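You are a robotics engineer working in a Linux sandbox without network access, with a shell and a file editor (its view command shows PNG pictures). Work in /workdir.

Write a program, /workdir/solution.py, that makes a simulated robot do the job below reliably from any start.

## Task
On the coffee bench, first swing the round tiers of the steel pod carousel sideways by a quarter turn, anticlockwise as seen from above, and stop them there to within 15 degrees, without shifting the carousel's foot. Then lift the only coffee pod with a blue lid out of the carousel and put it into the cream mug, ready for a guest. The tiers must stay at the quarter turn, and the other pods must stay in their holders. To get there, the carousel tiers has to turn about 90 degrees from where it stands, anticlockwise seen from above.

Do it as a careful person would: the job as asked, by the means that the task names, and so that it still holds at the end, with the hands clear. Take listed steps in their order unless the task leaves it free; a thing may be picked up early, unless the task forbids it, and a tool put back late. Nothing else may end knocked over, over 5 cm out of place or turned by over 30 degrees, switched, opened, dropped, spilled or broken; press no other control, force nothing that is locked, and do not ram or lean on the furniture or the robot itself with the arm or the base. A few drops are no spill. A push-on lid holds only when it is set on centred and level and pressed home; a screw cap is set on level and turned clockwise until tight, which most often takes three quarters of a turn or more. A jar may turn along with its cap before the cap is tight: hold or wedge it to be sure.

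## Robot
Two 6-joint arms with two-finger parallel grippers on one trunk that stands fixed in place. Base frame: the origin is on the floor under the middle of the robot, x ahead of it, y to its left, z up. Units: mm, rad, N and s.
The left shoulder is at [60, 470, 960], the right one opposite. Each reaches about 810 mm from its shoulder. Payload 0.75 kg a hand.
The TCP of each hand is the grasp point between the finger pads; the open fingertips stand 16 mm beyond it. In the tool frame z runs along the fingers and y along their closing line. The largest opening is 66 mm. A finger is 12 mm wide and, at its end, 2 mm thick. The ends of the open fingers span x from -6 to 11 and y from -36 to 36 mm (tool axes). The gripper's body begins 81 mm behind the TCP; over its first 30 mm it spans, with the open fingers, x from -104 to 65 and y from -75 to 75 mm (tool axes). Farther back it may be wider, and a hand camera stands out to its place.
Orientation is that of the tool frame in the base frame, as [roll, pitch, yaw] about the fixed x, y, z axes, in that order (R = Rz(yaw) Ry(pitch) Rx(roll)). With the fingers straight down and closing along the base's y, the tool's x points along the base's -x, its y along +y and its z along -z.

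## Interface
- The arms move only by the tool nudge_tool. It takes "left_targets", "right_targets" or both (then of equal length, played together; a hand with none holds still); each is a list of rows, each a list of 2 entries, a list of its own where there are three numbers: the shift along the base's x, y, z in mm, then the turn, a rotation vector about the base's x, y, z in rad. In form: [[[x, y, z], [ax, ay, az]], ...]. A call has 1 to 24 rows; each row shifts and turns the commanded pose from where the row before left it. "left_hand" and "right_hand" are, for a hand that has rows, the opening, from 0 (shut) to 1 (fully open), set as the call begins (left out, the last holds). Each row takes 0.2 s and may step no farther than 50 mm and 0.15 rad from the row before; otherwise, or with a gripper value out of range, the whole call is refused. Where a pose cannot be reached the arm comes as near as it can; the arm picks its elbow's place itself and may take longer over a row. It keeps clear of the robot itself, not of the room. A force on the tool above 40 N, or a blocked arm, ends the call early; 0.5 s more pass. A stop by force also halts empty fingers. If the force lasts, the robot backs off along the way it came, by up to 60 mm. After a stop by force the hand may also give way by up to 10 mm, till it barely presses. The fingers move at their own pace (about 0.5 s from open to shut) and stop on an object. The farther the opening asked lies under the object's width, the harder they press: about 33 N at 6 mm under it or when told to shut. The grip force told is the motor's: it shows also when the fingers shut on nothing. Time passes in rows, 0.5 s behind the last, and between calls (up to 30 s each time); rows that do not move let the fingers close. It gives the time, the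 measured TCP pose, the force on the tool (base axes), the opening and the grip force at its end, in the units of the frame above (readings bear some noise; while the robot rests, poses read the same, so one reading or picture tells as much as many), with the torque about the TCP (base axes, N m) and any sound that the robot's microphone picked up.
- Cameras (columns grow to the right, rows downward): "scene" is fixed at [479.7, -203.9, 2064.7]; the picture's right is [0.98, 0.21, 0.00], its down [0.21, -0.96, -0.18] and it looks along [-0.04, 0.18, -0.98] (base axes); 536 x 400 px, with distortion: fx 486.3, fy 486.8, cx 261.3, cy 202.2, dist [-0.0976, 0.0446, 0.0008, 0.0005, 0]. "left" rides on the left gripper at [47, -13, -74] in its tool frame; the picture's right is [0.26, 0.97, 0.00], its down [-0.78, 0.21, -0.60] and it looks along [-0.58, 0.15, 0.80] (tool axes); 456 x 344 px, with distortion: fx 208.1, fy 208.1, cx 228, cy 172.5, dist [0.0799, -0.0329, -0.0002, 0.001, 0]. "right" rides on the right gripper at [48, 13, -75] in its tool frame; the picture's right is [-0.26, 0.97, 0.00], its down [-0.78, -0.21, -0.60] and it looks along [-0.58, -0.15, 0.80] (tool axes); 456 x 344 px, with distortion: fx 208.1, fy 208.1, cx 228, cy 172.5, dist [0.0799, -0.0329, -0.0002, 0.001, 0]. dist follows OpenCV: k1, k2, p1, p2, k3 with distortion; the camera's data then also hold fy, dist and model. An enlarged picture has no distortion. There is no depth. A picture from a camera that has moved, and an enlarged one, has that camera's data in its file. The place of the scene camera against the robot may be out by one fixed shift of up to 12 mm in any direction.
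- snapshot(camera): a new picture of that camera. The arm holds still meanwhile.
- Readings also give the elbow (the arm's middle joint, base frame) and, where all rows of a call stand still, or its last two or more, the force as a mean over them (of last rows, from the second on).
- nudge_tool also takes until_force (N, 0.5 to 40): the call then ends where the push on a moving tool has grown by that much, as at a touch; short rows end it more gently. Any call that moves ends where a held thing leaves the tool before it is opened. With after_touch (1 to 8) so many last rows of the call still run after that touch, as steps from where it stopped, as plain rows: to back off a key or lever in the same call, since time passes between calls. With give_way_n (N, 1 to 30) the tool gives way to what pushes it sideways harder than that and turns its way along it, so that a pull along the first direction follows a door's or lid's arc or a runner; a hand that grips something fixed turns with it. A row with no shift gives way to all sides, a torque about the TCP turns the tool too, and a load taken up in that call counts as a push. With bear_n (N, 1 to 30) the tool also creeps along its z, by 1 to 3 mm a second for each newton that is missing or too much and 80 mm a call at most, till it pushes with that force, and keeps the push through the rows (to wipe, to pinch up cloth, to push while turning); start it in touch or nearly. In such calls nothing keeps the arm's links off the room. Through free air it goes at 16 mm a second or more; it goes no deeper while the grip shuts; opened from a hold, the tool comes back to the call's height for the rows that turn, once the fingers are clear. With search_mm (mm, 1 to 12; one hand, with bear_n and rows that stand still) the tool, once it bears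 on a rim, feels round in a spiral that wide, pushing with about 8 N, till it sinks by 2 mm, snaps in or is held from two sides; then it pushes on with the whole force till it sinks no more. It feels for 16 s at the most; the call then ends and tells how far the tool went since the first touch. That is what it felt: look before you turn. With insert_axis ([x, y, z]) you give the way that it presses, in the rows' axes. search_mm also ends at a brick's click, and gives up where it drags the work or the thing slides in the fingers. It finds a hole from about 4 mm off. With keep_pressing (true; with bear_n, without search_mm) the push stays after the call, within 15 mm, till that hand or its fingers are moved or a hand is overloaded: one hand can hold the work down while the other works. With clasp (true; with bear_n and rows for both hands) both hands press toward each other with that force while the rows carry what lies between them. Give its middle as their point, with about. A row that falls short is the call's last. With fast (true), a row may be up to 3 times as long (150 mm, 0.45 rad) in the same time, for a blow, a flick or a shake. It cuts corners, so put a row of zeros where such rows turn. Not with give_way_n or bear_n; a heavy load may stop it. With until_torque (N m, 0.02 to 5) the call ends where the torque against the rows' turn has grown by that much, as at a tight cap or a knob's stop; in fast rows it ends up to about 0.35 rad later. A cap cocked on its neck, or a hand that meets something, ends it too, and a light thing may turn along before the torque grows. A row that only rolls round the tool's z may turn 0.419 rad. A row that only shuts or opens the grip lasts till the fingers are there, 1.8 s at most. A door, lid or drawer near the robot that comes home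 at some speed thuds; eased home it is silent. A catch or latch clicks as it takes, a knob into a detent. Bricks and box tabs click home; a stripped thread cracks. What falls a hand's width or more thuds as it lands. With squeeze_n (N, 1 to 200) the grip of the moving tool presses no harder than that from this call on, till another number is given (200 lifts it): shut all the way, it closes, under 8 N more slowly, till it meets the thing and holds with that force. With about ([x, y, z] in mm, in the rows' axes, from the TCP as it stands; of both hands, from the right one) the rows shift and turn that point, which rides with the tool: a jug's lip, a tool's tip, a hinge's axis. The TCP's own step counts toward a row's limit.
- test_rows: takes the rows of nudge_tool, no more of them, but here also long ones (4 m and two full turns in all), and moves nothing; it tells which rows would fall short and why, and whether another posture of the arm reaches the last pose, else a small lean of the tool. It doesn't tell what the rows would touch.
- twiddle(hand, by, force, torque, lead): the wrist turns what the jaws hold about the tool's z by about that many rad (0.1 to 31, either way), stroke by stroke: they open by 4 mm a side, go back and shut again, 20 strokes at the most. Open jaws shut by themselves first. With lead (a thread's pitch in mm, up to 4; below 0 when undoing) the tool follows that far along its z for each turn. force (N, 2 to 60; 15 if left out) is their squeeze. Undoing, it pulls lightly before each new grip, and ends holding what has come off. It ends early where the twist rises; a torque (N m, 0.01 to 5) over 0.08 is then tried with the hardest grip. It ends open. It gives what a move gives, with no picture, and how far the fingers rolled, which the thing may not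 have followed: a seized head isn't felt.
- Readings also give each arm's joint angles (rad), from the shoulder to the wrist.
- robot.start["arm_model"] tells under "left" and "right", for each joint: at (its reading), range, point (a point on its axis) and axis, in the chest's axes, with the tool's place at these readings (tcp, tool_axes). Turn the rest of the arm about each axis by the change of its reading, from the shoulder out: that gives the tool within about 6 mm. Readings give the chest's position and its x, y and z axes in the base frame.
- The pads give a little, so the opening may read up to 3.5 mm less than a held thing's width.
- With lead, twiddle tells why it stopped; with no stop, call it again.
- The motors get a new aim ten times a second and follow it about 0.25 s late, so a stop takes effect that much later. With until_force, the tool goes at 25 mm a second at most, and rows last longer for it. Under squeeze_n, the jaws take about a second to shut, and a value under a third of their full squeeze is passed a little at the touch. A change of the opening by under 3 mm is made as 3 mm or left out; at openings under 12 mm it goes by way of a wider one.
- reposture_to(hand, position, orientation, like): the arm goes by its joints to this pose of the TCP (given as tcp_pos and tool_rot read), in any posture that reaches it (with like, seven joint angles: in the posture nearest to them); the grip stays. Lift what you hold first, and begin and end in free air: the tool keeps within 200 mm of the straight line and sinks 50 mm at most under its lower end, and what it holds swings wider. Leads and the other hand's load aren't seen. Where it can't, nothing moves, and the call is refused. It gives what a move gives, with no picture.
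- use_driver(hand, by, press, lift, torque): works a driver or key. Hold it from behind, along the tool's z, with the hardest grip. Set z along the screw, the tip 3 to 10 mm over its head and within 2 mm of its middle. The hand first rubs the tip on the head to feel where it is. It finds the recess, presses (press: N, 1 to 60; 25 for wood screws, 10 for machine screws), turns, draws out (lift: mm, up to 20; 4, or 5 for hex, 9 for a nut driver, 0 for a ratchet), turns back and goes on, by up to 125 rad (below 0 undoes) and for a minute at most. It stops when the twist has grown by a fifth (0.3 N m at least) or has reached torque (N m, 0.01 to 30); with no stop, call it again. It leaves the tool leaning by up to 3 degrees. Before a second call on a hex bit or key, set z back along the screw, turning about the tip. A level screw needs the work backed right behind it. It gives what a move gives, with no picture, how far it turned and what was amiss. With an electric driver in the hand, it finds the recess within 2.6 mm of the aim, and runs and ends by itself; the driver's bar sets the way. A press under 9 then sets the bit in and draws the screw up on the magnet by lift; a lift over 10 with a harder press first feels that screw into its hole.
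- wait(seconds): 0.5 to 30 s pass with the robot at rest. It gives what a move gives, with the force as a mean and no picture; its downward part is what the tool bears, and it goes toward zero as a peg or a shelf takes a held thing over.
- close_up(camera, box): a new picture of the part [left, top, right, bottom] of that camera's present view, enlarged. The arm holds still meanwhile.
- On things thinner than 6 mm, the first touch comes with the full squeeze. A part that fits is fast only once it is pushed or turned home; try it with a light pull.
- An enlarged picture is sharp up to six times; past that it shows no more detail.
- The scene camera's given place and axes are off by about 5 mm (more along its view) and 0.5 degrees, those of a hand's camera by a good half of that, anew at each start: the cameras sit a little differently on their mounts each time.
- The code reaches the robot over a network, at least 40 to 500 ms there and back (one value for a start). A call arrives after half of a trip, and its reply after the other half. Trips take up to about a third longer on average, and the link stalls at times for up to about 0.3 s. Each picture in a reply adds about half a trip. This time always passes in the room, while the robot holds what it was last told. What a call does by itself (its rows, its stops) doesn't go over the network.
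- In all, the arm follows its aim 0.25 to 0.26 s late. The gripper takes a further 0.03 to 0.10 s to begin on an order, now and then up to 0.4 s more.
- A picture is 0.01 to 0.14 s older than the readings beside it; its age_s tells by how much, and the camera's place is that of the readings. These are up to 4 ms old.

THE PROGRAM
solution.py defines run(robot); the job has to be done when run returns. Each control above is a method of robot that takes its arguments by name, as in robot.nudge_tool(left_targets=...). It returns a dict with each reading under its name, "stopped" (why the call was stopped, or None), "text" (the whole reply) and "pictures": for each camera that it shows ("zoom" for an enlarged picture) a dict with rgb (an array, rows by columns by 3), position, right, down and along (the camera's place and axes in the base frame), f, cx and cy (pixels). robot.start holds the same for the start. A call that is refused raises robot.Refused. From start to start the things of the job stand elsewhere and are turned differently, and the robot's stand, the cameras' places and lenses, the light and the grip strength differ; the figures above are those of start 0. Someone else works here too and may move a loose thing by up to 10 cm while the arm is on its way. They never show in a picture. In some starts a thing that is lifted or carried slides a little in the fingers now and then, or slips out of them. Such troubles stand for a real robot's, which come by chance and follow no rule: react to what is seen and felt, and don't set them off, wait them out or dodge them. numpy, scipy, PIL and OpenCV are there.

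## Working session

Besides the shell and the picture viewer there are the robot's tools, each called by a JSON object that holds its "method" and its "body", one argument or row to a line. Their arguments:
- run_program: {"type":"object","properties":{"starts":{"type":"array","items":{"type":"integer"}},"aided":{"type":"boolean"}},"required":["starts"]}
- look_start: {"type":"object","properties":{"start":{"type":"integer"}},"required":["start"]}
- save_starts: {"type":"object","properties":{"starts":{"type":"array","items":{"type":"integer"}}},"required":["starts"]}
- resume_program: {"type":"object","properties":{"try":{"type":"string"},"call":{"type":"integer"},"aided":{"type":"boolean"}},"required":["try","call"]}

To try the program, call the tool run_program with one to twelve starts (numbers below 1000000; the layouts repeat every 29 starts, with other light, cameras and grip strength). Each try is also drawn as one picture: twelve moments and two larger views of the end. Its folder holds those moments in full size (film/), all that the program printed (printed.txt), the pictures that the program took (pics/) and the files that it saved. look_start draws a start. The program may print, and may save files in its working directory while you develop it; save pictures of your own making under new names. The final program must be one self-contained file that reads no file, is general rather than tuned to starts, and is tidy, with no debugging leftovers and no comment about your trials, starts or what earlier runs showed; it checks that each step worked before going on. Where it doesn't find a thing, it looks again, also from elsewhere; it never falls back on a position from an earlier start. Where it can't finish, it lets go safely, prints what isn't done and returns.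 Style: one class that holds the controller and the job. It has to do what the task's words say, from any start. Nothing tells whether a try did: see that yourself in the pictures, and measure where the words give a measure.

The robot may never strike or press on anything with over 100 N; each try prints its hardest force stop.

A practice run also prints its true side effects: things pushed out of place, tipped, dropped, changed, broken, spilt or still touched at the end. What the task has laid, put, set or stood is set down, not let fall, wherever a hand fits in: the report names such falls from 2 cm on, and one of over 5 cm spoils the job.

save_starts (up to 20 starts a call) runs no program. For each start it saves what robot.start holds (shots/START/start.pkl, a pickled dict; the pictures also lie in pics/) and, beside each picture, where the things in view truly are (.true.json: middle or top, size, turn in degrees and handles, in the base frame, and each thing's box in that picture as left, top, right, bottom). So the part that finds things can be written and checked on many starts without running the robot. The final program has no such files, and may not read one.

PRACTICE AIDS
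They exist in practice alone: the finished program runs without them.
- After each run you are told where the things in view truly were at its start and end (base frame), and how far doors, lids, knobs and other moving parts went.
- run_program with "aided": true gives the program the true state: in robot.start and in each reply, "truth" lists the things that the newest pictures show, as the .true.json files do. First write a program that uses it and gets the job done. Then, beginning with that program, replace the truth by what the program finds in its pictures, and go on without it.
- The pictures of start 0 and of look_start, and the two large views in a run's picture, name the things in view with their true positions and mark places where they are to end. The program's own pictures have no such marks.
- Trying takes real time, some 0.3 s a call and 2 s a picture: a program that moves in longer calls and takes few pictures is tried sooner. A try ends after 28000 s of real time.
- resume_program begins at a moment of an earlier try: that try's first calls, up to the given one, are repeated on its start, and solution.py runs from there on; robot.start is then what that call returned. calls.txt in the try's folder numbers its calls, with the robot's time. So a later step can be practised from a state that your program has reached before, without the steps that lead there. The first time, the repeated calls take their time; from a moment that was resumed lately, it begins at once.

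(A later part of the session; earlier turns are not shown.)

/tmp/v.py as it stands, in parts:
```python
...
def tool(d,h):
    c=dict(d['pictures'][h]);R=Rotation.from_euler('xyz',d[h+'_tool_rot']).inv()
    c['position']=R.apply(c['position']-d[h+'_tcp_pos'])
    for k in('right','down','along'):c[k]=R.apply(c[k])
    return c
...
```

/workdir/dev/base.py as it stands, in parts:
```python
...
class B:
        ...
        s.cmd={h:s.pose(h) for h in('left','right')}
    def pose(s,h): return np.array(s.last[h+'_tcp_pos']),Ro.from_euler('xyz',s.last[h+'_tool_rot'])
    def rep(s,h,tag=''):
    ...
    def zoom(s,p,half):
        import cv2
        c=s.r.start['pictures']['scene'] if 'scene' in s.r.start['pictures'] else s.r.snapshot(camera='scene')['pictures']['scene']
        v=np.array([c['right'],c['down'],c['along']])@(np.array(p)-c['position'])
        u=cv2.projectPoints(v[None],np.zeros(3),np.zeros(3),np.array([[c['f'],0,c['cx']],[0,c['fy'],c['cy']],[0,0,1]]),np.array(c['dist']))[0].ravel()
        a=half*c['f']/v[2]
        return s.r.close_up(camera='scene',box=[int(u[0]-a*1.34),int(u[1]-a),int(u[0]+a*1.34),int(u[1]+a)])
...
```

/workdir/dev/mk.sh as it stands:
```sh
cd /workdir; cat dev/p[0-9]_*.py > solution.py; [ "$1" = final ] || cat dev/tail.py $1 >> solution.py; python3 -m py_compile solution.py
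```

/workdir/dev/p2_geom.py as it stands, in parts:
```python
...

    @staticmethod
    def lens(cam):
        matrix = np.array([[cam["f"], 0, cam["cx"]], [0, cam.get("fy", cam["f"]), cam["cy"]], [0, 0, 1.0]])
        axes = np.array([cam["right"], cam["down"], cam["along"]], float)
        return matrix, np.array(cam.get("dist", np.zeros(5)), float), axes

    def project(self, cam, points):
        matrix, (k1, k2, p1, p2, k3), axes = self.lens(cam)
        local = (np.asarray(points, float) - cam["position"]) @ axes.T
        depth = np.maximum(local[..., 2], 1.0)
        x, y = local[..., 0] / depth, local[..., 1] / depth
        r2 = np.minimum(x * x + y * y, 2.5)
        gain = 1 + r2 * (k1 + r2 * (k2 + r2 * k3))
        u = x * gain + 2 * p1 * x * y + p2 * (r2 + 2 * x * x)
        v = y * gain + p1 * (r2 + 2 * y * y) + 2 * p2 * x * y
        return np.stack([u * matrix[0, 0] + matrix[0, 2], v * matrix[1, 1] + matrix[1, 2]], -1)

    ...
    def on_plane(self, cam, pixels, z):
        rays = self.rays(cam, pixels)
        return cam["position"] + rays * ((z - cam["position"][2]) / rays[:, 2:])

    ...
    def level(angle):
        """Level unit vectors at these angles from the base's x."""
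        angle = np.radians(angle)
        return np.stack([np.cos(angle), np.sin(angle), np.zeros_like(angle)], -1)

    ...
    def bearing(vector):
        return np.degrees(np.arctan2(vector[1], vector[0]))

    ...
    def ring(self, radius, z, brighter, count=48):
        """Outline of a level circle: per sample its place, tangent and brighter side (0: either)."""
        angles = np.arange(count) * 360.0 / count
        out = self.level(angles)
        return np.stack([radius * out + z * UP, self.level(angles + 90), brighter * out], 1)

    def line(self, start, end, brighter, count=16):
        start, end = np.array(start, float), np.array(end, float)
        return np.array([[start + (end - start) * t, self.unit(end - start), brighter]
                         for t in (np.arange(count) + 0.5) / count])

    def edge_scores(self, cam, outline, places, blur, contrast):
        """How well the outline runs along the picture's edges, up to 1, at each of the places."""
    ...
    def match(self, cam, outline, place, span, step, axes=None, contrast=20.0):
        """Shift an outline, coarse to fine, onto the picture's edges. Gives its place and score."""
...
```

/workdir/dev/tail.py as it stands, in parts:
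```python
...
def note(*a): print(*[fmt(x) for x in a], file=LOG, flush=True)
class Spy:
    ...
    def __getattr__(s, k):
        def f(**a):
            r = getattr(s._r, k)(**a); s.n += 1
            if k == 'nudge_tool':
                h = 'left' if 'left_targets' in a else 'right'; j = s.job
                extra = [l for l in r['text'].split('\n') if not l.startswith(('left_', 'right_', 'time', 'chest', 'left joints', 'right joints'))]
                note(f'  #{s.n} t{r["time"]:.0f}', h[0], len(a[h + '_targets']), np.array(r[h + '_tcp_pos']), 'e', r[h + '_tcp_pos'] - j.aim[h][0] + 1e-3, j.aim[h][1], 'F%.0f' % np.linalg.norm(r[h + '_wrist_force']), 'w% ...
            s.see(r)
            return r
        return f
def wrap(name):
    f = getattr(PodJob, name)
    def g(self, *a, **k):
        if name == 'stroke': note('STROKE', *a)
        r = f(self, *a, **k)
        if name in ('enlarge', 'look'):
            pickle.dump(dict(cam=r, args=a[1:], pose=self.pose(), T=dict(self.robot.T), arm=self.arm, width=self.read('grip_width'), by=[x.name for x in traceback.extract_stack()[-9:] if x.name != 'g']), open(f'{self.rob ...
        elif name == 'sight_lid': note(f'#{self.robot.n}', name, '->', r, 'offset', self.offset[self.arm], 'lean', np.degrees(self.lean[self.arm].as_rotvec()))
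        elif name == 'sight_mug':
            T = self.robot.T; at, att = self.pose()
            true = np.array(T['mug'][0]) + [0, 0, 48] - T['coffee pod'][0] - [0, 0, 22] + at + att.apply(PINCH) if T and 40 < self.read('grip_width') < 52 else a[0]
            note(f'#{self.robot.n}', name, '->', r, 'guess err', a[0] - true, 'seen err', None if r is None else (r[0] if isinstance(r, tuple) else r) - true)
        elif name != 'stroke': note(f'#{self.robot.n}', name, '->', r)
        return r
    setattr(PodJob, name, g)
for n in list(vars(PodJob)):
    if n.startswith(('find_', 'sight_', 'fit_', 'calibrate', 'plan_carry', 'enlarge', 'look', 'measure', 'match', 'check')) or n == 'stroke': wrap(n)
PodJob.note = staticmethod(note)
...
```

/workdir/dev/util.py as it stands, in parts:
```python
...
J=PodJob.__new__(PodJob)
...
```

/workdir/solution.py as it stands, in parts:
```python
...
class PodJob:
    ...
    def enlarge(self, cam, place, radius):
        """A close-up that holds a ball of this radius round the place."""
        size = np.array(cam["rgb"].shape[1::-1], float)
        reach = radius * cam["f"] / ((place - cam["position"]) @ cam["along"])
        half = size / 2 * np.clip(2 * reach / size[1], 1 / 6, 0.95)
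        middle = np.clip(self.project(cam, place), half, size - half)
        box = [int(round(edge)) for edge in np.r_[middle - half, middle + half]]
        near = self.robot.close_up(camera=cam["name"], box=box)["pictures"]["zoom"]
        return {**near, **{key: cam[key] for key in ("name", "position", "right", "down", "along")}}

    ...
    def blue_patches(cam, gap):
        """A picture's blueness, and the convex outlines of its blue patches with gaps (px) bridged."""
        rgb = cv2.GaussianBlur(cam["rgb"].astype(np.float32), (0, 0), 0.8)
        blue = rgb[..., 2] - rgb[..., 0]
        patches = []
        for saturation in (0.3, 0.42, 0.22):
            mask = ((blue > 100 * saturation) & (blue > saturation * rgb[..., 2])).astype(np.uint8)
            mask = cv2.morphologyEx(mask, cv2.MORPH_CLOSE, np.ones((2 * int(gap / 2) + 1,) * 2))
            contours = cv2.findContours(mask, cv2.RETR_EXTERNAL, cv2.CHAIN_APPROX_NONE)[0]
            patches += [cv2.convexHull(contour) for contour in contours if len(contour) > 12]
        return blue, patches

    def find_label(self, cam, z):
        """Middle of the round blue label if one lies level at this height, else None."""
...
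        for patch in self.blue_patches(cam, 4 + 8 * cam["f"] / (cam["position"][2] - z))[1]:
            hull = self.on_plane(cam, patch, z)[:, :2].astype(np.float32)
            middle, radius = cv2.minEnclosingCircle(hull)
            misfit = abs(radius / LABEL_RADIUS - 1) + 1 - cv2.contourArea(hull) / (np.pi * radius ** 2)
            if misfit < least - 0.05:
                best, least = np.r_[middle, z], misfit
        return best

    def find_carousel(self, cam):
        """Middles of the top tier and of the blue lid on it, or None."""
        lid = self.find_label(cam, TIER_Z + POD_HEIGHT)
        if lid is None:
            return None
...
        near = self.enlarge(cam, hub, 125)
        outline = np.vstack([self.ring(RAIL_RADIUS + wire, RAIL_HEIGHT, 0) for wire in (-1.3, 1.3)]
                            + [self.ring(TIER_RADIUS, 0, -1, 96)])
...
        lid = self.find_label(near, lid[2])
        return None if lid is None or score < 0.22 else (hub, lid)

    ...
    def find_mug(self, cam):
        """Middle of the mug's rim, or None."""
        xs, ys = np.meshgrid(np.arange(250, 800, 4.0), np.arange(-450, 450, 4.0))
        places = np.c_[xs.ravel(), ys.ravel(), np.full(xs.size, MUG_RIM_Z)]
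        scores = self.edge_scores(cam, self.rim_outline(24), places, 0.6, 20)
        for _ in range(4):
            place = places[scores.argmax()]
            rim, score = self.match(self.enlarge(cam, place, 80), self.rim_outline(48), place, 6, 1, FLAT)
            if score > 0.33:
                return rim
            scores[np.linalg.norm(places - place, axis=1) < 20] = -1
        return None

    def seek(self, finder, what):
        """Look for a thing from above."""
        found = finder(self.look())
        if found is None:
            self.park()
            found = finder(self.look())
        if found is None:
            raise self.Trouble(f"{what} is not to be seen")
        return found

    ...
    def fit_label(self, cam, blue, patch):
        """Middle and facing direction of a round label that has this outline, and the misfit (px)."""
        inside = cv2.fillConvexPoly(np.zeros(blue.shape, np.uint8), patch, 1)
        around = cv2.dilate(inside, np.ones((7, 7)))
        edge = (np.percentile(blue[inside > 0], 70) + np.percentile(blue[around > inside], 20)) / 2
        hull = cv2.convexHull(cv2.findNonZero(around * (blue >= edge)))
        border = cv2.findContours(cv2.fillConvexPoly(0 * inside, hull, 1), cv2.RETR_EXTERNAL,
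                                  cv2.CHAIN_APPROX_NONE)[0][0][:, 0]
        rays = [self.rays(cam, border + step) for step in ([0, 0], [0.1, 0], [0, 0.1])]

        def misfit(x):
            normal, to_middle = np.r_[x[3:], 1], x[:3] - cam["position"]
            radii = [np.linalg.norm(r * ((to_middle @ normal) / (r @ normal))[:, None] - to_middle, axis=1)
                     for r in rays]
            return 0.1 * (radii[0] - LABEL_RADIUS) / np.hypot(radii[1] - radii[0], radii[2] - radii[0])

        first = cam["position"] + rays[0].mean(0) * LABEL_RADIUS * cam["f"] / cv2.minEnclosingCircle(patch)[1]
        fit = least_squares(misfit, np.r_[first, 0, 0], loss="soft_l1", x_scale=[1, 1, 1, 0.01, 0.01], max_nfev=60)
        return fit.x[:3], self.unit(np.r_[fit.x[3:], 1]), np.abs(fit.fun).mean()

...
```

View /workdir/pics/t.png

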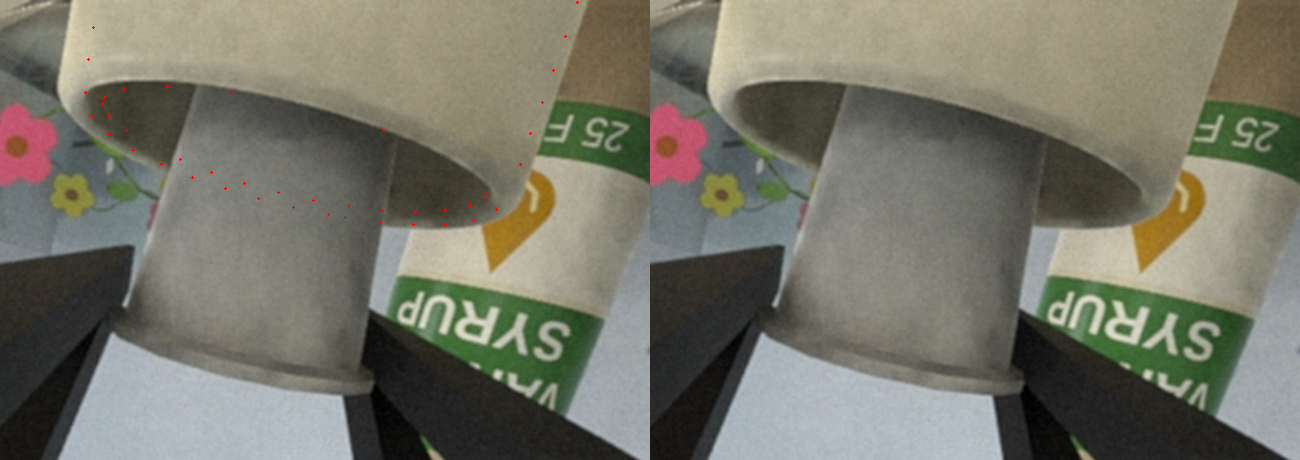

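```bash
cd /workdir && cat > dev/p0_head.py <<'EOF'
"""Turn the pod carousel by a quarter turn, then put the blue-lidded pod into the mug.

Lengths are in mm and angles in degrees, except joint angles and rotation vectors (rad).
Things are placed as the scene camera has them. Each hand's camera then tells the offset and
the lean by which that arm's readings differ from this.
"""
import cv2
import numpy as np
from scipy.optimize import least_squares
from scipy.spatial.transform import Rotation

UP = np.array([0.0, 0.0, 1.0])
FLAT = np.eye(3)[:2]

# The things.
BENCH_Z = 930.0
TIER_Z = BENCH_Z + 157.0
TIER_RADIUS = 78.8
RAIL_HEIGHT = 20.0
RAIL_RADIUS = 82.4
POD_HEIGHT = 44.0
LABEL_RADIUS = 18.5
RIM_Z = BENCH_Z + 95.0
RIM_RADIUS = 37.9
RIM_ROUNDING = 1.7

# The job.
QUARTER_TURN = 91.0
POD_SQUEEZE = 10.0
RELEASE_HEIGHT = 20.0

# The robot; points of the hand are in the tool frame.
SIDE = {"left": 1, "right": -1}
ARM_JOINTS = [0, 1, 3]
REACH = 592.0
FULL_OPENING = 66.0
FINGERTIP = np.array([0.0, 0.0, 16.0])
FINGER_EDGE = np.array([13.2, -17.2, -12.0])
PINCH = np.array([0.0, 0.0, 1.0])
WRIST = np.array([0.0, 0.0, -200.0])
HAND_CORNERS = np.array([[x, side * y, z] for side in (-1, 1)
                         for x, y, z in ((0, 60, -40), (0, 75, -81), (0, 75, -111), (65, 30, -70))], float)


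class PodJob:
    """The controller and the job."""

    class Trouble(Exception):
        """A step did not work out."""

    def __init__(self, robot):
        self.robot = robot
        self.reading = robot.start
        self.chest = np.array(robot.start["chest position"], float)
        self.models = robot.start["arm_model"]
        self.lead = {arm: np.zeros(3) for arm in SIDE}
        self.lean = {arm: Rotation.identity() for arm in SIDE}
        self.offset = {arm: np.zeros(3) for arm in SIDE}
        self.mount = {}
        self.arm = "left"
        self.aim = self.pose()
        self.holding = False
        self.hub = None
        self.rim = None

EOF
cat > dev/p1_motion.py <<'EOF'
    # ------------------------------------------------------------------ arm control

    def read(self, name):
        return np.array(self.reading[f"{self.arm}_{name}"], float)

    def pose(self):
        """Place and attitude of the tool, the attitude corrected by what its camera showed."""
        return self.read("tcp_pos"), self.lean[self.arm] * Rotation.from_euler("xyz", self.read("tool_rot"))

    @staticmethod
    def attitude(heading, tilt):
        """Fingers raised from straight down by tilt, toward heading; they close along a level line."""
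        return Rotation.from_euler("yz", [180 - tilt, heading], degrees=True)

    def shoulder(self, arm):
        return self.chest + self.models[arm]["point"][1]

    def stretch(self, arm, place, attitude):
        """Distance from the shoulder to the wrist."""
        return np.linalg.norm(place + (self.lean[arm].inv() * attitude).apply(WRIST) - self.shoulder(arm))

    def forearm(self, joints):
        """Place of the wrist, turn of the forearm and the wrist's Jacobian at these arm joint angles."""
        model = self.models[self.arm]
        axes = self.unit(np.array(model["axis"])[ARM_JOINTS])
        points = np.array(model["point"])[ARM_JOINTS] + self.chest
        swings = Rotation.from_rotvec(axes * (joints - np.array(model["at"])[ARM_JOINTS])[:, None]).as_matrix()
        turn, shift = np.eye(3), np.zeros(3)
        for i, swing in enumerate(swings):
            moved = turn @ (points[i] - swing @ points[i])
            axes[i], points[i] = turn @ axes[i], turn @ points[i] + shift
            turn, shift = turn @ swing, shift + moved
        wrist = turn @ (self.chest + model["tcp"] + WRIST @ model["tool_axes"]) + shift
        return wrist, Rotation.from_matrix(turn), np.cross(axes, wrist - points).T

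    def arm_joints(self, place, attitude):
        """Shoulder and elbow angles for this pose of the tool."""
        if self.stretch(self.arm, place, attitude) > REACH + 10:
            raise self.Trouble(f"the {self.arm} arm cannot reach {np.round(place)}")
        goal = place + (self.lean[self.arm].inv() * attitude).apply(WRIST)
        joints = self.read("joint angles")[ARM_JOINTS]
        for _ in range(30):
            wrist, _, jacobian = self.forearm(joints)
            if np.linalg.norm(goal - wrist) < 0.01:
                break
            step = np.linalg.solve(jacobian.T @ jacobian + 25 * np.eye(3), jacobian.T @ (goal - wrist))
            joints += np.clip(step, -0.25, 0.25)
            joints[2] = max(joints[2], 0.15)
        return joints

    def command(self, place, attitude, joints, lead):
        """The pose to ask for so that each arm joint is aimed ahead by its lead."""
        (wrist, turn, _), (led_wrist, led_turn, _) = self.forearm(joints), self.forearm(joints + lead)
        swing = led_turn * turn.inv()
        return led_wrist + swing.apply(place - wrist), swing * self.lean[self.arm].inv() * attitude

    def send(self, rows, **options):
        """Play the rows. Tells whether all of them ran."""
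        for first in range(0, len(rows), 24):
            self.reading = self.robot.nudge_tool(**{f"{self.arm}_targets": rows[first:first + 24]}, **options)
            if self.holding and self.read("grip_width") < 30:
                self.holding = False
                raise self.Trouble("the pod slipped out of the fingers")
            if self.reading["stopped"] or "out of reach" in self.reading["text"]:
                self.aim = self.pose()
                return False
        return True

    def follow(self, poses):
        """Go through the poses, one a row. Joints are aimed ahead by the play that their friction causes."""
        anchor = self.arm_joints(*self.aim)
        lead = self.lead[self.arm]
        before = self.command(*self.aim, anchor, lead)
        rows = []
        for place, attitude in poses:
            joints = self.arm_joints(place, attitude)
            play = np.array([0.0015, 2.9e-5 * np.hypot(*(place - self.shoulder(self.arm))[:2]), 0.006])
            moving = np.abs(joints - anchor) > 0.002
            lead = np.where(moving, np.sign(joints - anchor) * play, lead)
            anchor = np.where(moving, joints, anchor)
            after = self.command(place, attitude, joints, lead)
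            shift, swing = after[0] - before[0], (after[1] * before[1].inv()).as_rotvec()
            parts = 1 + int(max(np.linalg.norm(shift) / 49, np.linalg.norm(swing) / 0.14))
            rows += [[(shift / parts).tolist(), (swing / parts).tolist()]] * parts
            before = after
        self.lead[self.arm], self.aim = lead, poses[-1]
        return self.send(rows)

    def glide(self, place, attitude, speed):
        """Move the aim along a straight line; speed in mm/s."""
        start, turned = self.aim
        swing = (attitude * turned.inv()).as_rotvec()
        length = max(np.linalg.norm(place - start), 250 * np.linalg.norm(swing))
        count = max(1, int(np.ceil(length / (0.2 * speed))))
        return self.follow([(start + (place - start) * t, Rotation.from_rotvec(swing * t) * turned)
                            for t in np.arange(1, count + 1) / count])

    def move(self, place, attitude=None, speed=100.0, within=8.0):
        """Move through free air, and correct until the readings agree."""
        attitude = self.aim[1] if attitude is None else attitude
        stops = 0
        for _ in range(4):
            self.aim = self.pose()
            stops += not self.glide(place, attitude, speed)
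            miss = np.linalg.norm(self.pose()[0] - place)
            if miss <= within or stops == 2:
                break
            speed = np.clip(miss, 15, 50)
        if miss > within + 8:
            raise self.Trouble(f"the {self.arm} hand did not get to {np.round(place)}")

    def set_opening(self, width, squeeze=200.0):
        self.send([[[0, 0, 0], [0, 0, 0]]], squeeze_n=squeeze, **{f"{self.arm}_hand": width / FULL_OPENING})

    def grip(self):
        self.set_opening(0, POD_SQUEEZE)
        self.reading = self.robot.wait(seconds=0.5)
        self.holding = 30 < self.read("grip_width") < 56
        if not self.holding:
            raise self.Trouble("the fingers missed the pod")

    def release(self):
        self.holding = False
        self.set_opening(57)

EOF
cat > dev/p3_see.py <<'EOF'
    # ------------------------------------------------------------------ cameras

    def look(self, name="scene"):
        return {**self.robot.snapshot(camera=name)["pictures"][name], "name": name}

    def enlarge(self, cam, place, radius):
        """A close-up that holds a ball of this radius round the place."""
        size = np.array(cam["rgb"].shape[1::-1], float)
        reach = radius * cam["f"] / ((place - cam["position"]) @ cam["along"])
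        half = size / 2 * np.clip(2 * reach / size[1], 1 / 6, 0.95)
        middle = np.clip(self.project(cam, place), half, size - half)
        box = [int(round(edge)) for edge in np.r_[middle - half, middle + half]]
        near = self.robot.close_up(camera=cam["name"], box=box)["pictures"]["zoom"]
        return {**near, **{key: cam[key] for key in ("name", "position", "right", "down", "along")}}

    @staticmethod
    def moved_camera(cam, shift, turn):
        moved = {key: turn.apply(cam[key]) for key in ("position", "right", "down", "along")}
        return {**cam, **moved, "position": moved["position"] + shift}

    def calibrate_mount(self):
        """The hand camera in the tool frame, placed by where it sees the open fingers."""
        back = Rotation.from_euler("xyz", self.read("tool_rot")).inv()
        cam = self.moved_camera(self.look(self.arm), -back.apply(self.read("tcp_pos")), back)
        half = FULL_OPENING / 2
        outline = np.vstack([edge for s in (-1, 1) for edge in (
            self.line([8.2, s * (half + 2.9), 0], [13.6, s * (half + 18.2), -30], [1, 0, 0]),
            self.line([-1.5, s * half, 0], [-17.7, s * (half + 4.5), -45], [0, -s, 0]),
            self.line([8.2, s * half, 0], [-1.5, s * half, 0], [0, -s, 0], 8))])
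        tips, score = self.match(self.enlarge(cam, np.zeros(3), 45), outline, FINGERTIP, 12, 2, contrast=60)
        return {**cam, "position": cam["position"] + FINGERTIP - tips} if score > 0.22 else cam

    def hand_camera(self):
        if self.arm not in self.mount:
            self.mount[self.arm] = self.calibrate_mount()
        return self.moved_camera(self.mount[self.arm], *self.pose())

    # ------------------------------------------------------------------ finding things from above

    @staticmethod
    def blue_patches(cam, gap):
        """A picture's blueness, and the convex outlines of its blue patches with gaps (px) bridged."""
        rgb = cv2.GaussianBlur(cam["rgb"].astype(np.float32), (0, 0), 0.8)
        blue = rgb[..., 2] - rgb[..., 0]
        patches = []
        for saturation in (0.3, 0.42, 0.22):
            mask = (blue > saturation * np.maximum(rgb[..., 2], 100)).astype(np.uint8)
            mask = cv2.morphologyEx(mask, cv2.MORPH_CLOSE, np.ones((2 * int(gap / 2) + 1,) * 2))
            contours = cv2.findContours(mask, cv2.RETR_LIST, cv2.CHAIN_APPROX_NONE)[0]
            patches += [cv2.convexHull(contour) for contour in contours if cv2.contourArea(contour, True) < -12]
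        return blue, patches

    def find_label(self, cam, z):
        """Middle of the round blue label if one lies level at this height, else None."""
        best, least = None, 0.45
        for patch in self.blue_patches(cam, 4 + 8 * cam["f"] / (cam["position"][2] - z))[1]:
            hull = self.on_plane(cam, patch, z)[:, :2].astype(np.float32)
            middle, radius = cv2.minEnclosingCircle(hull)
            misfit = abs(radius / LABEL_RADIUS - 1) + 1 - cv2.contourArea(hull) / (np.pi * radius ** 2)
            if misfit < least - 0.05:
                best, least = np.r_[middle, z], misfit
        return best

    def find_carousel(self, cam):
        """Middles of the top tier and of the blue lid on it, or None."""
        lid = self.find_label(cam, TIER_Z + POD_HEIGHT)
        if lid is None:
            return None
        hub = self.match(cam, self.ring(TIER_RADIUS, RAIL_HEIGHT / 2, -1), lid - POD_HEIGHT * UP, 64, 8, FLAT)[0]
        near = self.enlarge(cam, hub, 125)
        outline = np.vstack([self.ring(RAIL_RADIUS + wire, RAIL_HEIGHT, 0) for wire in (-1.3, 1.3)]
                            + [self.ring(TIER_RADIUS, 0, -1, 96)])
        hub, score = self.match(near, outline, hub, 12, 1, FLAT)
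        lid = self.find_label(near, lid[2])
        return (hub, lid) if lid is not None and score > 0.2 and self.apart(hub, lid) < TIER_RADIUS else None

    def mug_outline(self, eye, depth):
        """The mug's rim and its sides down to depth, seen from eye; all from the rim's middle."""
        middle, along, outward = self.ring(RIM_RADIUS, -RIM_ROUNDING, 1).transpose(1, 0, 2)
        out = RIM_ROUNDING * self.unit(np.cross(along, eye - middle))
        wall = RIM_RADIUS + RIM_ROUNDING
        edges = [np.stack([middle - out, along, out], 1),
                 np.stack([middle + out, along, 0 * out], 1)[outward @ eye < wall]]
        if np.hypot(*eye[:2]) > 0.2 * eye[2]:
            flank = np.degrees(np.arccos(min(wall / np.hypot(*eye[:2]), 1)))
            for side in wall * self.level(self.bearing(eye) + np.array([-flank, flank])):
                edges.append(self.line(side - 3 * UP, side - depth * UP, np.zeros(3)))
        return np.vstack(edges)

    def find_mug(self, cam):
        """Middle of the mug's rim, or None."""
        xs, ys = np.meshgrid(np.arange(250, 800, 4.0), np.arange(-450, 450, 4.0))
        places = np.c_[xs.ravel(), ys.ravel(), np.full(xs.size, RIM_Z)]
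        band = np.vstack([self.ring(RIM_RADIUS - 3, 0, 1, 24), self.ring(RIM_RADIUS + 2, 0, -1, 24)])
        scores = self.edge_scores(cam, band, places, 0.6, 20)
        for _ in range(3):
            place = places[scores.argmax()]
            outline = self.mug_outline(cam["position"] - place, 80)
            rim, score = self.match(self.enlarge(cam, place, 80), outline, place, 8, 1, FLAT)
            if score > 0.3:
                return rim
            scores[np.linalg.norm(places - place, axis=1) < 20] = -1
        return None

    def find_pod(self, cam):
        """Middle of the pod's lid, be it on the top tier, on the bench or in the mug; or None."""
        lid = self.find_label(cam, TIER_Z + POD_HEIGHT)
        if lid is None or self.apart(lid, self.hub) > TIER_RADIUS:
            lid = self.find_label(cam, BENCH_Z + POD_HEIGHT)
        if lid is not None:
            return self.find_label(self.enlarge(cam, lid, 80), lid[2])
        near = self.enlarge(cam, self.rim, 80)
        for patch in self.blue_patches(near, 5)[1]:
            if self.apart(self.on_plane(near, patch, RIM_Z).mean(0), self.rim) < RIM_RADIUS:
                return self.rim - POD_HEIGHT * UP
        return None

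    def views(self):
        """Pictures of the bench: from above, again with the hands out of the way, then from the hand."""
        yield self.look()
        if not self.holding:
            self.use(None)
            yield self.look()

    def seek(self, finder, what):
        for cam in self.views():
            found = finder(cam)
            if found is not None:
                return found
        raise self.Trouble(f"{what} is not to be seen")

    # ------------------------------------------------------------------ measuring things from the hand

    def fit_label(self, cam, blue, patch):
        """Middle and facing direction of a round label that has this outline, and the misfit (px)."""
        inside = cv2.fillConvexPoly(np.zeros(blue.shape, np.uint8), patch, 1)
        around = cv2.dilate(inside, np.ones((7, 7)))
        edge = (np.percentile(blue[inside > 0], 70) + np.percentile(blue[around > inside], 20)) / 2
        hull = cv2.convexHull(cv2.findNonZero(around * (blue >= edge)))
        border = cv2.findContours(cv2.fillConvexPoly(0 * inside, hull, 1), cv2.RETR_EXTERNAL,
                                  cv2.CHAIN_APPROX_NONE)[0][0][:, 0]
        rays = [self.rays(cam, border + step) for step in ([0, 0], [0.1, 0], [0, 0.1])]

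        def misfit(x):
            normal, to_middle = np.r_[x[3:], 1], x[:3] - cam["position"]
            radii = [np.linalg.norm(r * ((to_middle @ normal) / (r @ normal))[:, None] - to_middle, axis=1)
                     for r in rays]
            return 0.1 * (radii[0] - LABEL_RADIUS) / (np.hypot(radii[1] - radii[0], radii[2] - radii[0]) + 1e-9)

        first = cam["position"] + rays[0].mean(0) * LABEL_RADIUS * cam["f"] / cv2.minEnclosingCircle(patch)[1]
        fit = least_squares(misfit, np.r_[first, 0, 0], loss="soft_l1", x_scale=[1, 1, 1, 0.01, 0.01], max_nfev=60)
        return fit.x[:3], self.unit(np.r_[fit.x[3:], 1]), np.abs(fit.fun).mean()

    def sight_lid(self, lid):
        """Measure the lid from the hand and learn the arm's offset and lean. Tells whether it was seen."""
        guess = lid + self.offset[self.arm]
        cam = self.enlarge(self.hand_camera(), guess, 60)
        scale = cam["f"] / np.linalg.norm(guess - cam["position"])
        blue, patches = self.blue_patches(cam, scale)
        for patch in patches:
            if not 0.6 < cv2.minEnclosingCircle(patch)[1] / (LABEL_RADIUS * scale) < 2:
                continue
            seen, facing, misfit = self.fit_label(cam, blue, patch)
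            righting, at = Rotation.from_rotvec(np.cross(facing, UP)), self.pose()[0]
            seen = at + righting.apply(seen - at)
            if misfit < 0.5 and facing[2] > 0.97 and np.linalg.norm(seen - guess) < 50:
                self.lean[self.arm] = righting * self.lean[self.arm]
                self.offset[self.arm] = seen - lid
                return True
        return False

    def sight_mug(self, span, clarity):
        """Measure the mug's rim from the hand and learn the arm's offset. Tells whether it was seen."""
        guess = self.rim + self.offset[self.arm]
        cam = self.enlarge(self.hand_camera(), guess, 50 + span)
        seen = self.match(cam, self.mug_outline(cam["position"] - guess, 40), guess, span, span / 8, contrast=10)[0]
        seen, score = self.match(cam, self.mug_outline(cam["position"] - seen, 40), seen, 3, 1, contrast=10)
        if score > clarity:
            self.offset[self.arm] = seen - self.rim
        return score > clarity

EOF
cat > dev/p4_job.py <<'EOF'
    # ------------------------------------------------------------------ planning

    def room(self, place, attitude):
        """Clearance of the hand from the bench, the mug, the tiers and the tall things that flank them."""
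        corners = place + attitude.apply(HAND_CORNERS)
        x, y, z = (corners - self.hub).T
        gaps = [corners[:, 2] - BENCH_Z + 12,
                np.maximum(np.hypot(x, y) - RAIL_RADIUS - 5, z - RAIL_HEIGHT - 15),
                np.maximum(-135 - x, 125 - y), np.maximum(-x, y + 90)]
        if place[2] < RIM_Z:
            gaps.append(np.maximum(self.apart(corners, self.rim) - 80, corners[:, 2] - RIM_Z - 15))
        return np.min(gaps)

    def plan_grip(self, arm, lid, tilt):
        """The attitude that best holds the pod at this place and just above it, and its margin (mm)."""
        options = []
        for heading in np.arange(-75, 76, 3.0):
            attitude = self.attitude(heading, tilt)
            slack = REACH - self.stretch(arm, lid + self.offset[arm] + 38 * UP, attitude)
            options.append((min(slack, self.room(lid, attitude) - 12, 25 + slack / 100), heading))
        margin, heading = max(options)
        return self.attitude(heading, tilt), margin

    def plan_carry(self, lid, goal):
        """The arm and tilt with which to take the pod from lid to goal, or None. Steep is better."""
        options = []
        for arm in SIDE:
            for tilt in range(50, 83, 4):
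                margin = min(self.plan_grip(arm, place, tilt)[1] for place in (lid, goal))
                if margin > 0:
                    options.append((min(margin, 20) - 0.4 * tilt - max(tilt - 70, 0), arm, tilt))
        return max(options)[1:] if options else None

    def plan_resting_place(self):
        """The lid's place for a pod that stands on the bench, as handy for both arms as can be."""
        places = self.hub + 130 * self.level(np.arange(180, 221, 10.0)) + (BENCH_Z + POD_HEIGHT - TIER_Z) * UP
        return max(places, key=lambda place: min(self.apart(place, self.rim) - 100,
                                                 *(self.plan_grip(arm, place, 54)[1] for arm in SIDE)))

    # ------------------------------------------------------------------ getting about

    def approach(self, thing, back, up, attitude, **options):
        """Bring the pinch point to this far before and above a thing."""
        ahead = self.level(self.bearing(attitude.apply(UP)))
        self.move(thing + self.offset[self.arm] - back * ahead + up * UP - attitude.apply(PINCH), attitude, **options)

    def stand_back(self):
        """Wait in front of the bench, out of the scene camera's way."""
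        side = SIDE[self.arm]
        self.move(self.hub + [-240, 30 * side - 10, 85], self.attitude(10 - 30 * side, 60), speed=150, within=15)

    def use(self, arm):
        """Work with this arm from now on, if any. An arm that is not used waits before its shoulder."""
        last = self.arm
        for self.arm in SIDE:
            rest = self.shoulder(self.arm) + [200, 0, 220]
            if self.arm != arm and abs(self.pose()[0][1] - rest[1]) > 80:
                self.move(rest, self.attitude(0, 20), speed=200, within=25)
        self.arm = arm or last
        self.aim = self.pose()

    # ------------------------------------------------------------------ turning the tiers

    def survey(self, lid):
        """Sight the lid from a safe distance, along a line that the carousel's pole leaves free."""
        self.set_opening(FULL_OPENING)
        self.stand_back()
        attitudes = [self.attitude(12 - 28 * SIDE[self.arm], tilt) for tilt in range(58, 79, 4)]
        for side in (197, 207, 187, 222):
            place = lid + 230 * self.level(side) + 85 * self.level(12 - 28 * SIDE[self.arm]) + 62 * UP
            handy = [attitude for attitude in attitudes if self.stretch(self.arm, place, attitude) < REACH - 5]
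            if handy and abs(self.wrap(side - self.bearing(self.hub - lid))) > 26:
                self.move(place, handy[0])
                if self.sight_lid(lid):
                    return True
        return False

    def stroke_pose(self, arm, angle, height):
        """Tool pose that holds one edge of the shut fingers this high over the top rail."""
        side = SIDE[arm]
        touch = self.hub + self.offset[arm] + RAIL_RADIUS * self.level(angle) + (RAIL_HEIGHT + height) * UP
        attitude = self.attitude(10 - 30 * side, 70) * Rotation.from_euler("z", 20 * side, degrees=True)
        return touch - attitude.apply(FINGER_EDGE * [1, side, 1]), attitude

    def stroke(self, first, sweep, height):
        """Brush along the top rail: lightly enough to take the tiers along, but not the foot."""
        self.set_opening(0)
        self.move(*self.stroke_pose(self.arm, first, 35))
        self.move(*self.stroke_pose(self.arm, first, height + 15), speed=30, within=4)
        self.aim = self.pose()
        self.glide(*self.stroke_pose(self.arm, first, height), speed=18)
        angles = first + np.linspace(0, sweep, int(abs(sweep) / 2.2) + 2)[1:]
        self.follow([self.stroke_pose(self.arm, angle, height) for angle in angles])
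        self.glide(self.aim[0] + 25 * UP, self.aim[1], speed=40)

    def turn_tiers(self):
        """Stroke the tiers round, lower each time that they fail to follow. The pod shows their angle."""
        self.hub, lid = self.seek(self.find_carousel, "the carousel with the blue pod")
        self.use(min(SIDE, key=lambda arm: self.stretch(arm, *self.stroke_pose(arm, 200, 25))))
        surveyed = goal = None
        height = -1.0
        for _ in range(14):
            angle, sweep = self.bearing(lid - self.hub), 0.0
            if surveyed is None or self.apart(surveyed, self.hub) > 8:
                surveyed = self.hub if self.survey(lid) else None
            else:
                goal = angle + QUARTER_TURN if goal is None else goal
                sweep = np.clip(self.wrap(goal - angle), -48, 48)
                if abs(sweep) < 5:
                    return
                self.stroke(224 - max(sweep, 0), sweep, height)
            self.stand_back()
            self.hub, lid = self.seek(self.find_carousel, "the carousel with the blue pod")
            if sweep and self.wrap(self.bearing(lid - self.hub) - angle) / sweep < 0.5:
                height = max(height - 3, -22)
        raise self.Trouble("the tiers do not follow the finger")

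    # ------------------------------------------------------------------ moving the pod

    def gauge_mug(self, tilt):
        """The arm's offset over the mug, measured while no pod blocks the hand camera's view."""
        attitude = self.plan_grip(self.arm, self.rim + RELEASE_HEIGHT * UP, tilt)[0]
        steeper = self.attitude(self.bearing(attitude.apply(UP)), min(tilt, 55))
        for back, up, turned, span in ((110, 65, steeper, 32), (25, 45, attitude, 14)):
            self.approach(self.rim, back, up, turned, within=6)
            if not self.sight_mug(span, 0.25):
                raise self.Trouble("the hand camera does not make out the mug")
        self.approach(self.rim, 70, 90, attitude)
        self.stand_back()
        return self.offset[self.arm]

    def pick(self, lid, tilt):
        """Pinch the pod by its flange and lift it clear."""
        attitude = self.plan_grip(self.arm, lid, tilt)[0]
        steeper = self.attitude(self.bearing(attitude.apply(UP)), min(tilt, 64))
        for back, up, turned in ((95, 58, steeper), (35, max(38, tilt - 24), attitude)):
            for farther, higher in ((0, 0), (12, 16), (30, 0)):
                self.approach(lid, back + farther, up + higher, turned, within=6)
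                if self.sight_lid(lid):
                    break
            else:
                raise self.Trouble("the hand camera does not make out the pod")
        self.approach(lid, 22, 16, attitude, speed=40, within=5)
        self.approach(lid, 0, 0, attitude, speed=20, within=2.5)
        self.grip()
        self.approach(lid, 0, 38, attitude, speed=40, within=6)

    def carry_to_front(self, tilt):
        """Take the pod to over the free strip of bench before the carousel."""
        heading = 0.5 * self.bearing(self.aim[1].apply(UP)) + 5 - 15 * SIDE[self.arm]
        self.approach(self.hub + 130 * self.level(195), 0, POD_HEIGHT + 36, self.attitude(heading, tilt))

    def set_down(self, tilt):
        """Stand the pod on the bench."""
        place = self.plan_resting_place()
        attitude = self.plan_grip(self.arm, place, min(tilt, 60))[0]
        self.approach(place, 0, 120, attitude)
        self.approach(place, 0, 25, attitude, speed=60, within=5)
        self.glide(self.aim[0] - 35 * UP, attitude, speed=20)
        self.release()
        self.approach(place, 15, 100, attitude, speed=60)

    def lower_into_mug(self, attitude):
        """Centre the pod by the mug's rim and let go of it inside. Tells whether the mug was there."""
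        self.approach(self.rim, 25, 85, attitude)
        self.approach(self.rim, 0, POD_HEIGHT + 20, attitude, speed=50, within=6)
        for up, clarity in ((POD_HEIGHT + 4, 0.0), (POD_HEIGHT - 10, 0.0)):
            self.approach(self.rim, 0, up, attitude, speed=20, within=5)
            keep = self.offset[self.arm]
            if not self.sight_mug(8, clarity):
                self.approach(self.rim, 0, POD_HEIGHT + 20, attitude, speed=40)
                return False
            self.offset[self.arm] = keep
        self.approach(self.rim, 0, RELEASE_HEIGHT, attitude, speed=20, within=3.5)
        self.release()
        self.approach(self.rim, 5, 55, attitude, speed=40)
        self.approach(self.rim, 70, 90, attitude)
        return True

    def deliver(self, tilt, offset):
        """Put the held pod into the mug, or on the bench where this arm cannot reach the mug."""
        self.carry_to_front(tilt)
        rim = self.find_mug(self.look())
        self.rim = self.rim if rim is None else rim
        for _ in range(3):
            attitude, margin = self.plan_grip(self.arm, self.rim + RELEASE_HEIGHT * UP, tilt)
            if offset is None or margin < 0:
                break
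            self.offset[self.arm] = offset
            if self.lower_into_mug(attitude):
                return
            self.stand_back()
            self.rim = self.seek(self.find_mug, "the mug")
        self.set_down(tilt)

    def serve_pod(self):
        """Move the pod on from wherever it stands, until it is seen in the mug."""
        trouble = "the pod does not get into the mug"
        for tries_left in range(5, -1, -1):
            self.rim = self.seek(self.find_mug, "the mug")
            lid = self.seek(self.find_pod, "the blue pod")
            if self.apart(lid, self.rim) < RIM_RADIUS:
                return
            direct = self.plan_carry(lid, self.rim + RELEASE_HEIGHT * UP)
            plan = direct or self.plan_carry(lid, self.plan_resting_place())
            if not plan or not tries_left:
                raise self.Trouble(trouble if plan else "the pod is out of reach")
            arm, tilt = plan
            self.use(arm)
            self.set_opening(FULL_OPENING)
            self.stand_back()
            try:
                offset = self.gauge_mug(tilt) if direct else None
                self.pick(lid, tilt)
                self.deliver(tilt, offset)
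            except self.Trouble as error:
                trouble = str(error)
                print(f"Trying again: {trouble}")
                self.back_off()
            self.stand_back()

    def back_off(self):
        """Get the hand out of whatever it was at, and stand a held pod on the bench."""
        if not self.holding and self.read("grip_width") > 30:
            self.set_opening(FULL_OPENING)
        place, attitude = self.pose()
        self.move(place + 40 * UP - 10 * self.unit(place - self.shoulder(self.arm)), attitude, speed=40)
        if self.holding:
            self.carry_to_front(60)
            self.set_down(60)

    def work(self):
        to_do = {"the quarter turn of the tiers": self.turn_tiers, "the blue pod into the mug": self.serve_pod}
        try:
            for name, step in list(to_do.items()):
                step()
                del to_do[name]
        except (self.Trouble, self.robot.Refused) as trouble:
            print(f"Not done: {' and '.join(to_do)} ({trouble})")
            try:
                self.back_off()
            except (self.Trouble, self.robot.Refused) as trouble:
                print(f"The hand is not clear ({trouble})")


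def run(robot):
    PodJob(robot).work()
EOF
python3 - <<'EOF'
s=open('/workdir/dev/p2_geom.py').read()
s=s.replace('''    @staticmethod
    def unit(vector):''','''    @staticmethod
    def apart(one, other):
        """Level distance."""
        return np.linalg.norm((one - other)[..., :2], axis=-1)

    @staticmethod
    def unit(vector):''')
open('/workdir/dev/p2_geom.py','w').write(s)
s=open('/workdir/dev/tail.py').read()
s=s.replace("j.aim[h][0]","j.aim[0]").replace("j.aim[h][1]","j.aim[1], 's%.0f' % j.stretch(h, *j.pose())")
a=s.index("        elif name == 'sight_mug':"); b=s.index("        elif name != 'stroke'")
s=s[:a]+'''        elif name == 'sight_mug':
            T = self.robot.T; at, att = self.pose()
            true = np.array(T['mug'][0]) + [0, 0, 48] - T['coffee pod'][0] - [0, 0, 22] + at + att.apply(PINCH) - self.rim if T and self.holding else old
            note(f'#{self.robot.n}', name, '->', r, self.last[1], 'change', self.last[0] - self.rim - old + 1e-3, *(['err', self.last[0] - self.rim - true] if T and self.holding else []))
'''+s[b:]
s=s.replace("        r = f(self, *a, **k)\n","        old = self.offset[self.arm]\n        if name in STEPS: note('STEP', name, *a)\n        r = f(self, *a, **k)\n        if name == 'match': self.last = r\n").replace("        if name == 'stroke': note('STROKE', *a)\n","").replace("name != 'stroke'","name not in STEPS").replace("n == 'stroke'","n in STEPS").replace("def wrap(name):","STEPS = ('stroke', 'gauge_mug', 'pick', 'deliver', 'set_down', 'back_off', 'release', 'use')\ndef wrap(name):")
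open('/workdir/dev/tail.py','w').write(s)
EOF
sh dev/mk.sh
cat > /tmp/t4.py <<'EOF'
import sys,types;sys.path.insert(0,'/workdir/dev')
from util import *
for s in (16,0):
    j=PodJob(types.SimpleNamespace(start=start(s)))
    q=j.arm_joints(*j.pose());print(q,j.read('joint angles'))
    print(j.command(*j.pose(),q,np.array([0,.02,0]))[0]-j.pose()[0])
    print(j.forearm(j.read('joint angles')[ARM_JOINTS])[0],j.pose()[0]+j.pose()[1].apply(WRIST))
print([J.find_label(start(s)['pictures']['scene'],1131) is not None for s in range(20)])
EOF
python3 /tmp/t4.py
```

```text
[1.04 0.21 0.75] [1.04 0.21 0.   0.75 0.   2.19 1.04]
[ 2.55 -4.31 -7.34]
[ 245.7   155.08 1413.92] [ 246.    154.88 1413.89]
[ 0.   -0.34  1.58] [ 0.   -0.34  0.    1.58  0.    1.9   0.  ]
[ 3.93 -0.   -4.84]
[ 300.62  469.51 1358.66] [ 300.6   469.92 1358.7 ]
[True, True, True, True, True, True, True, True, True, True, True, True, True, True, True, True, True, True, True, True]
```

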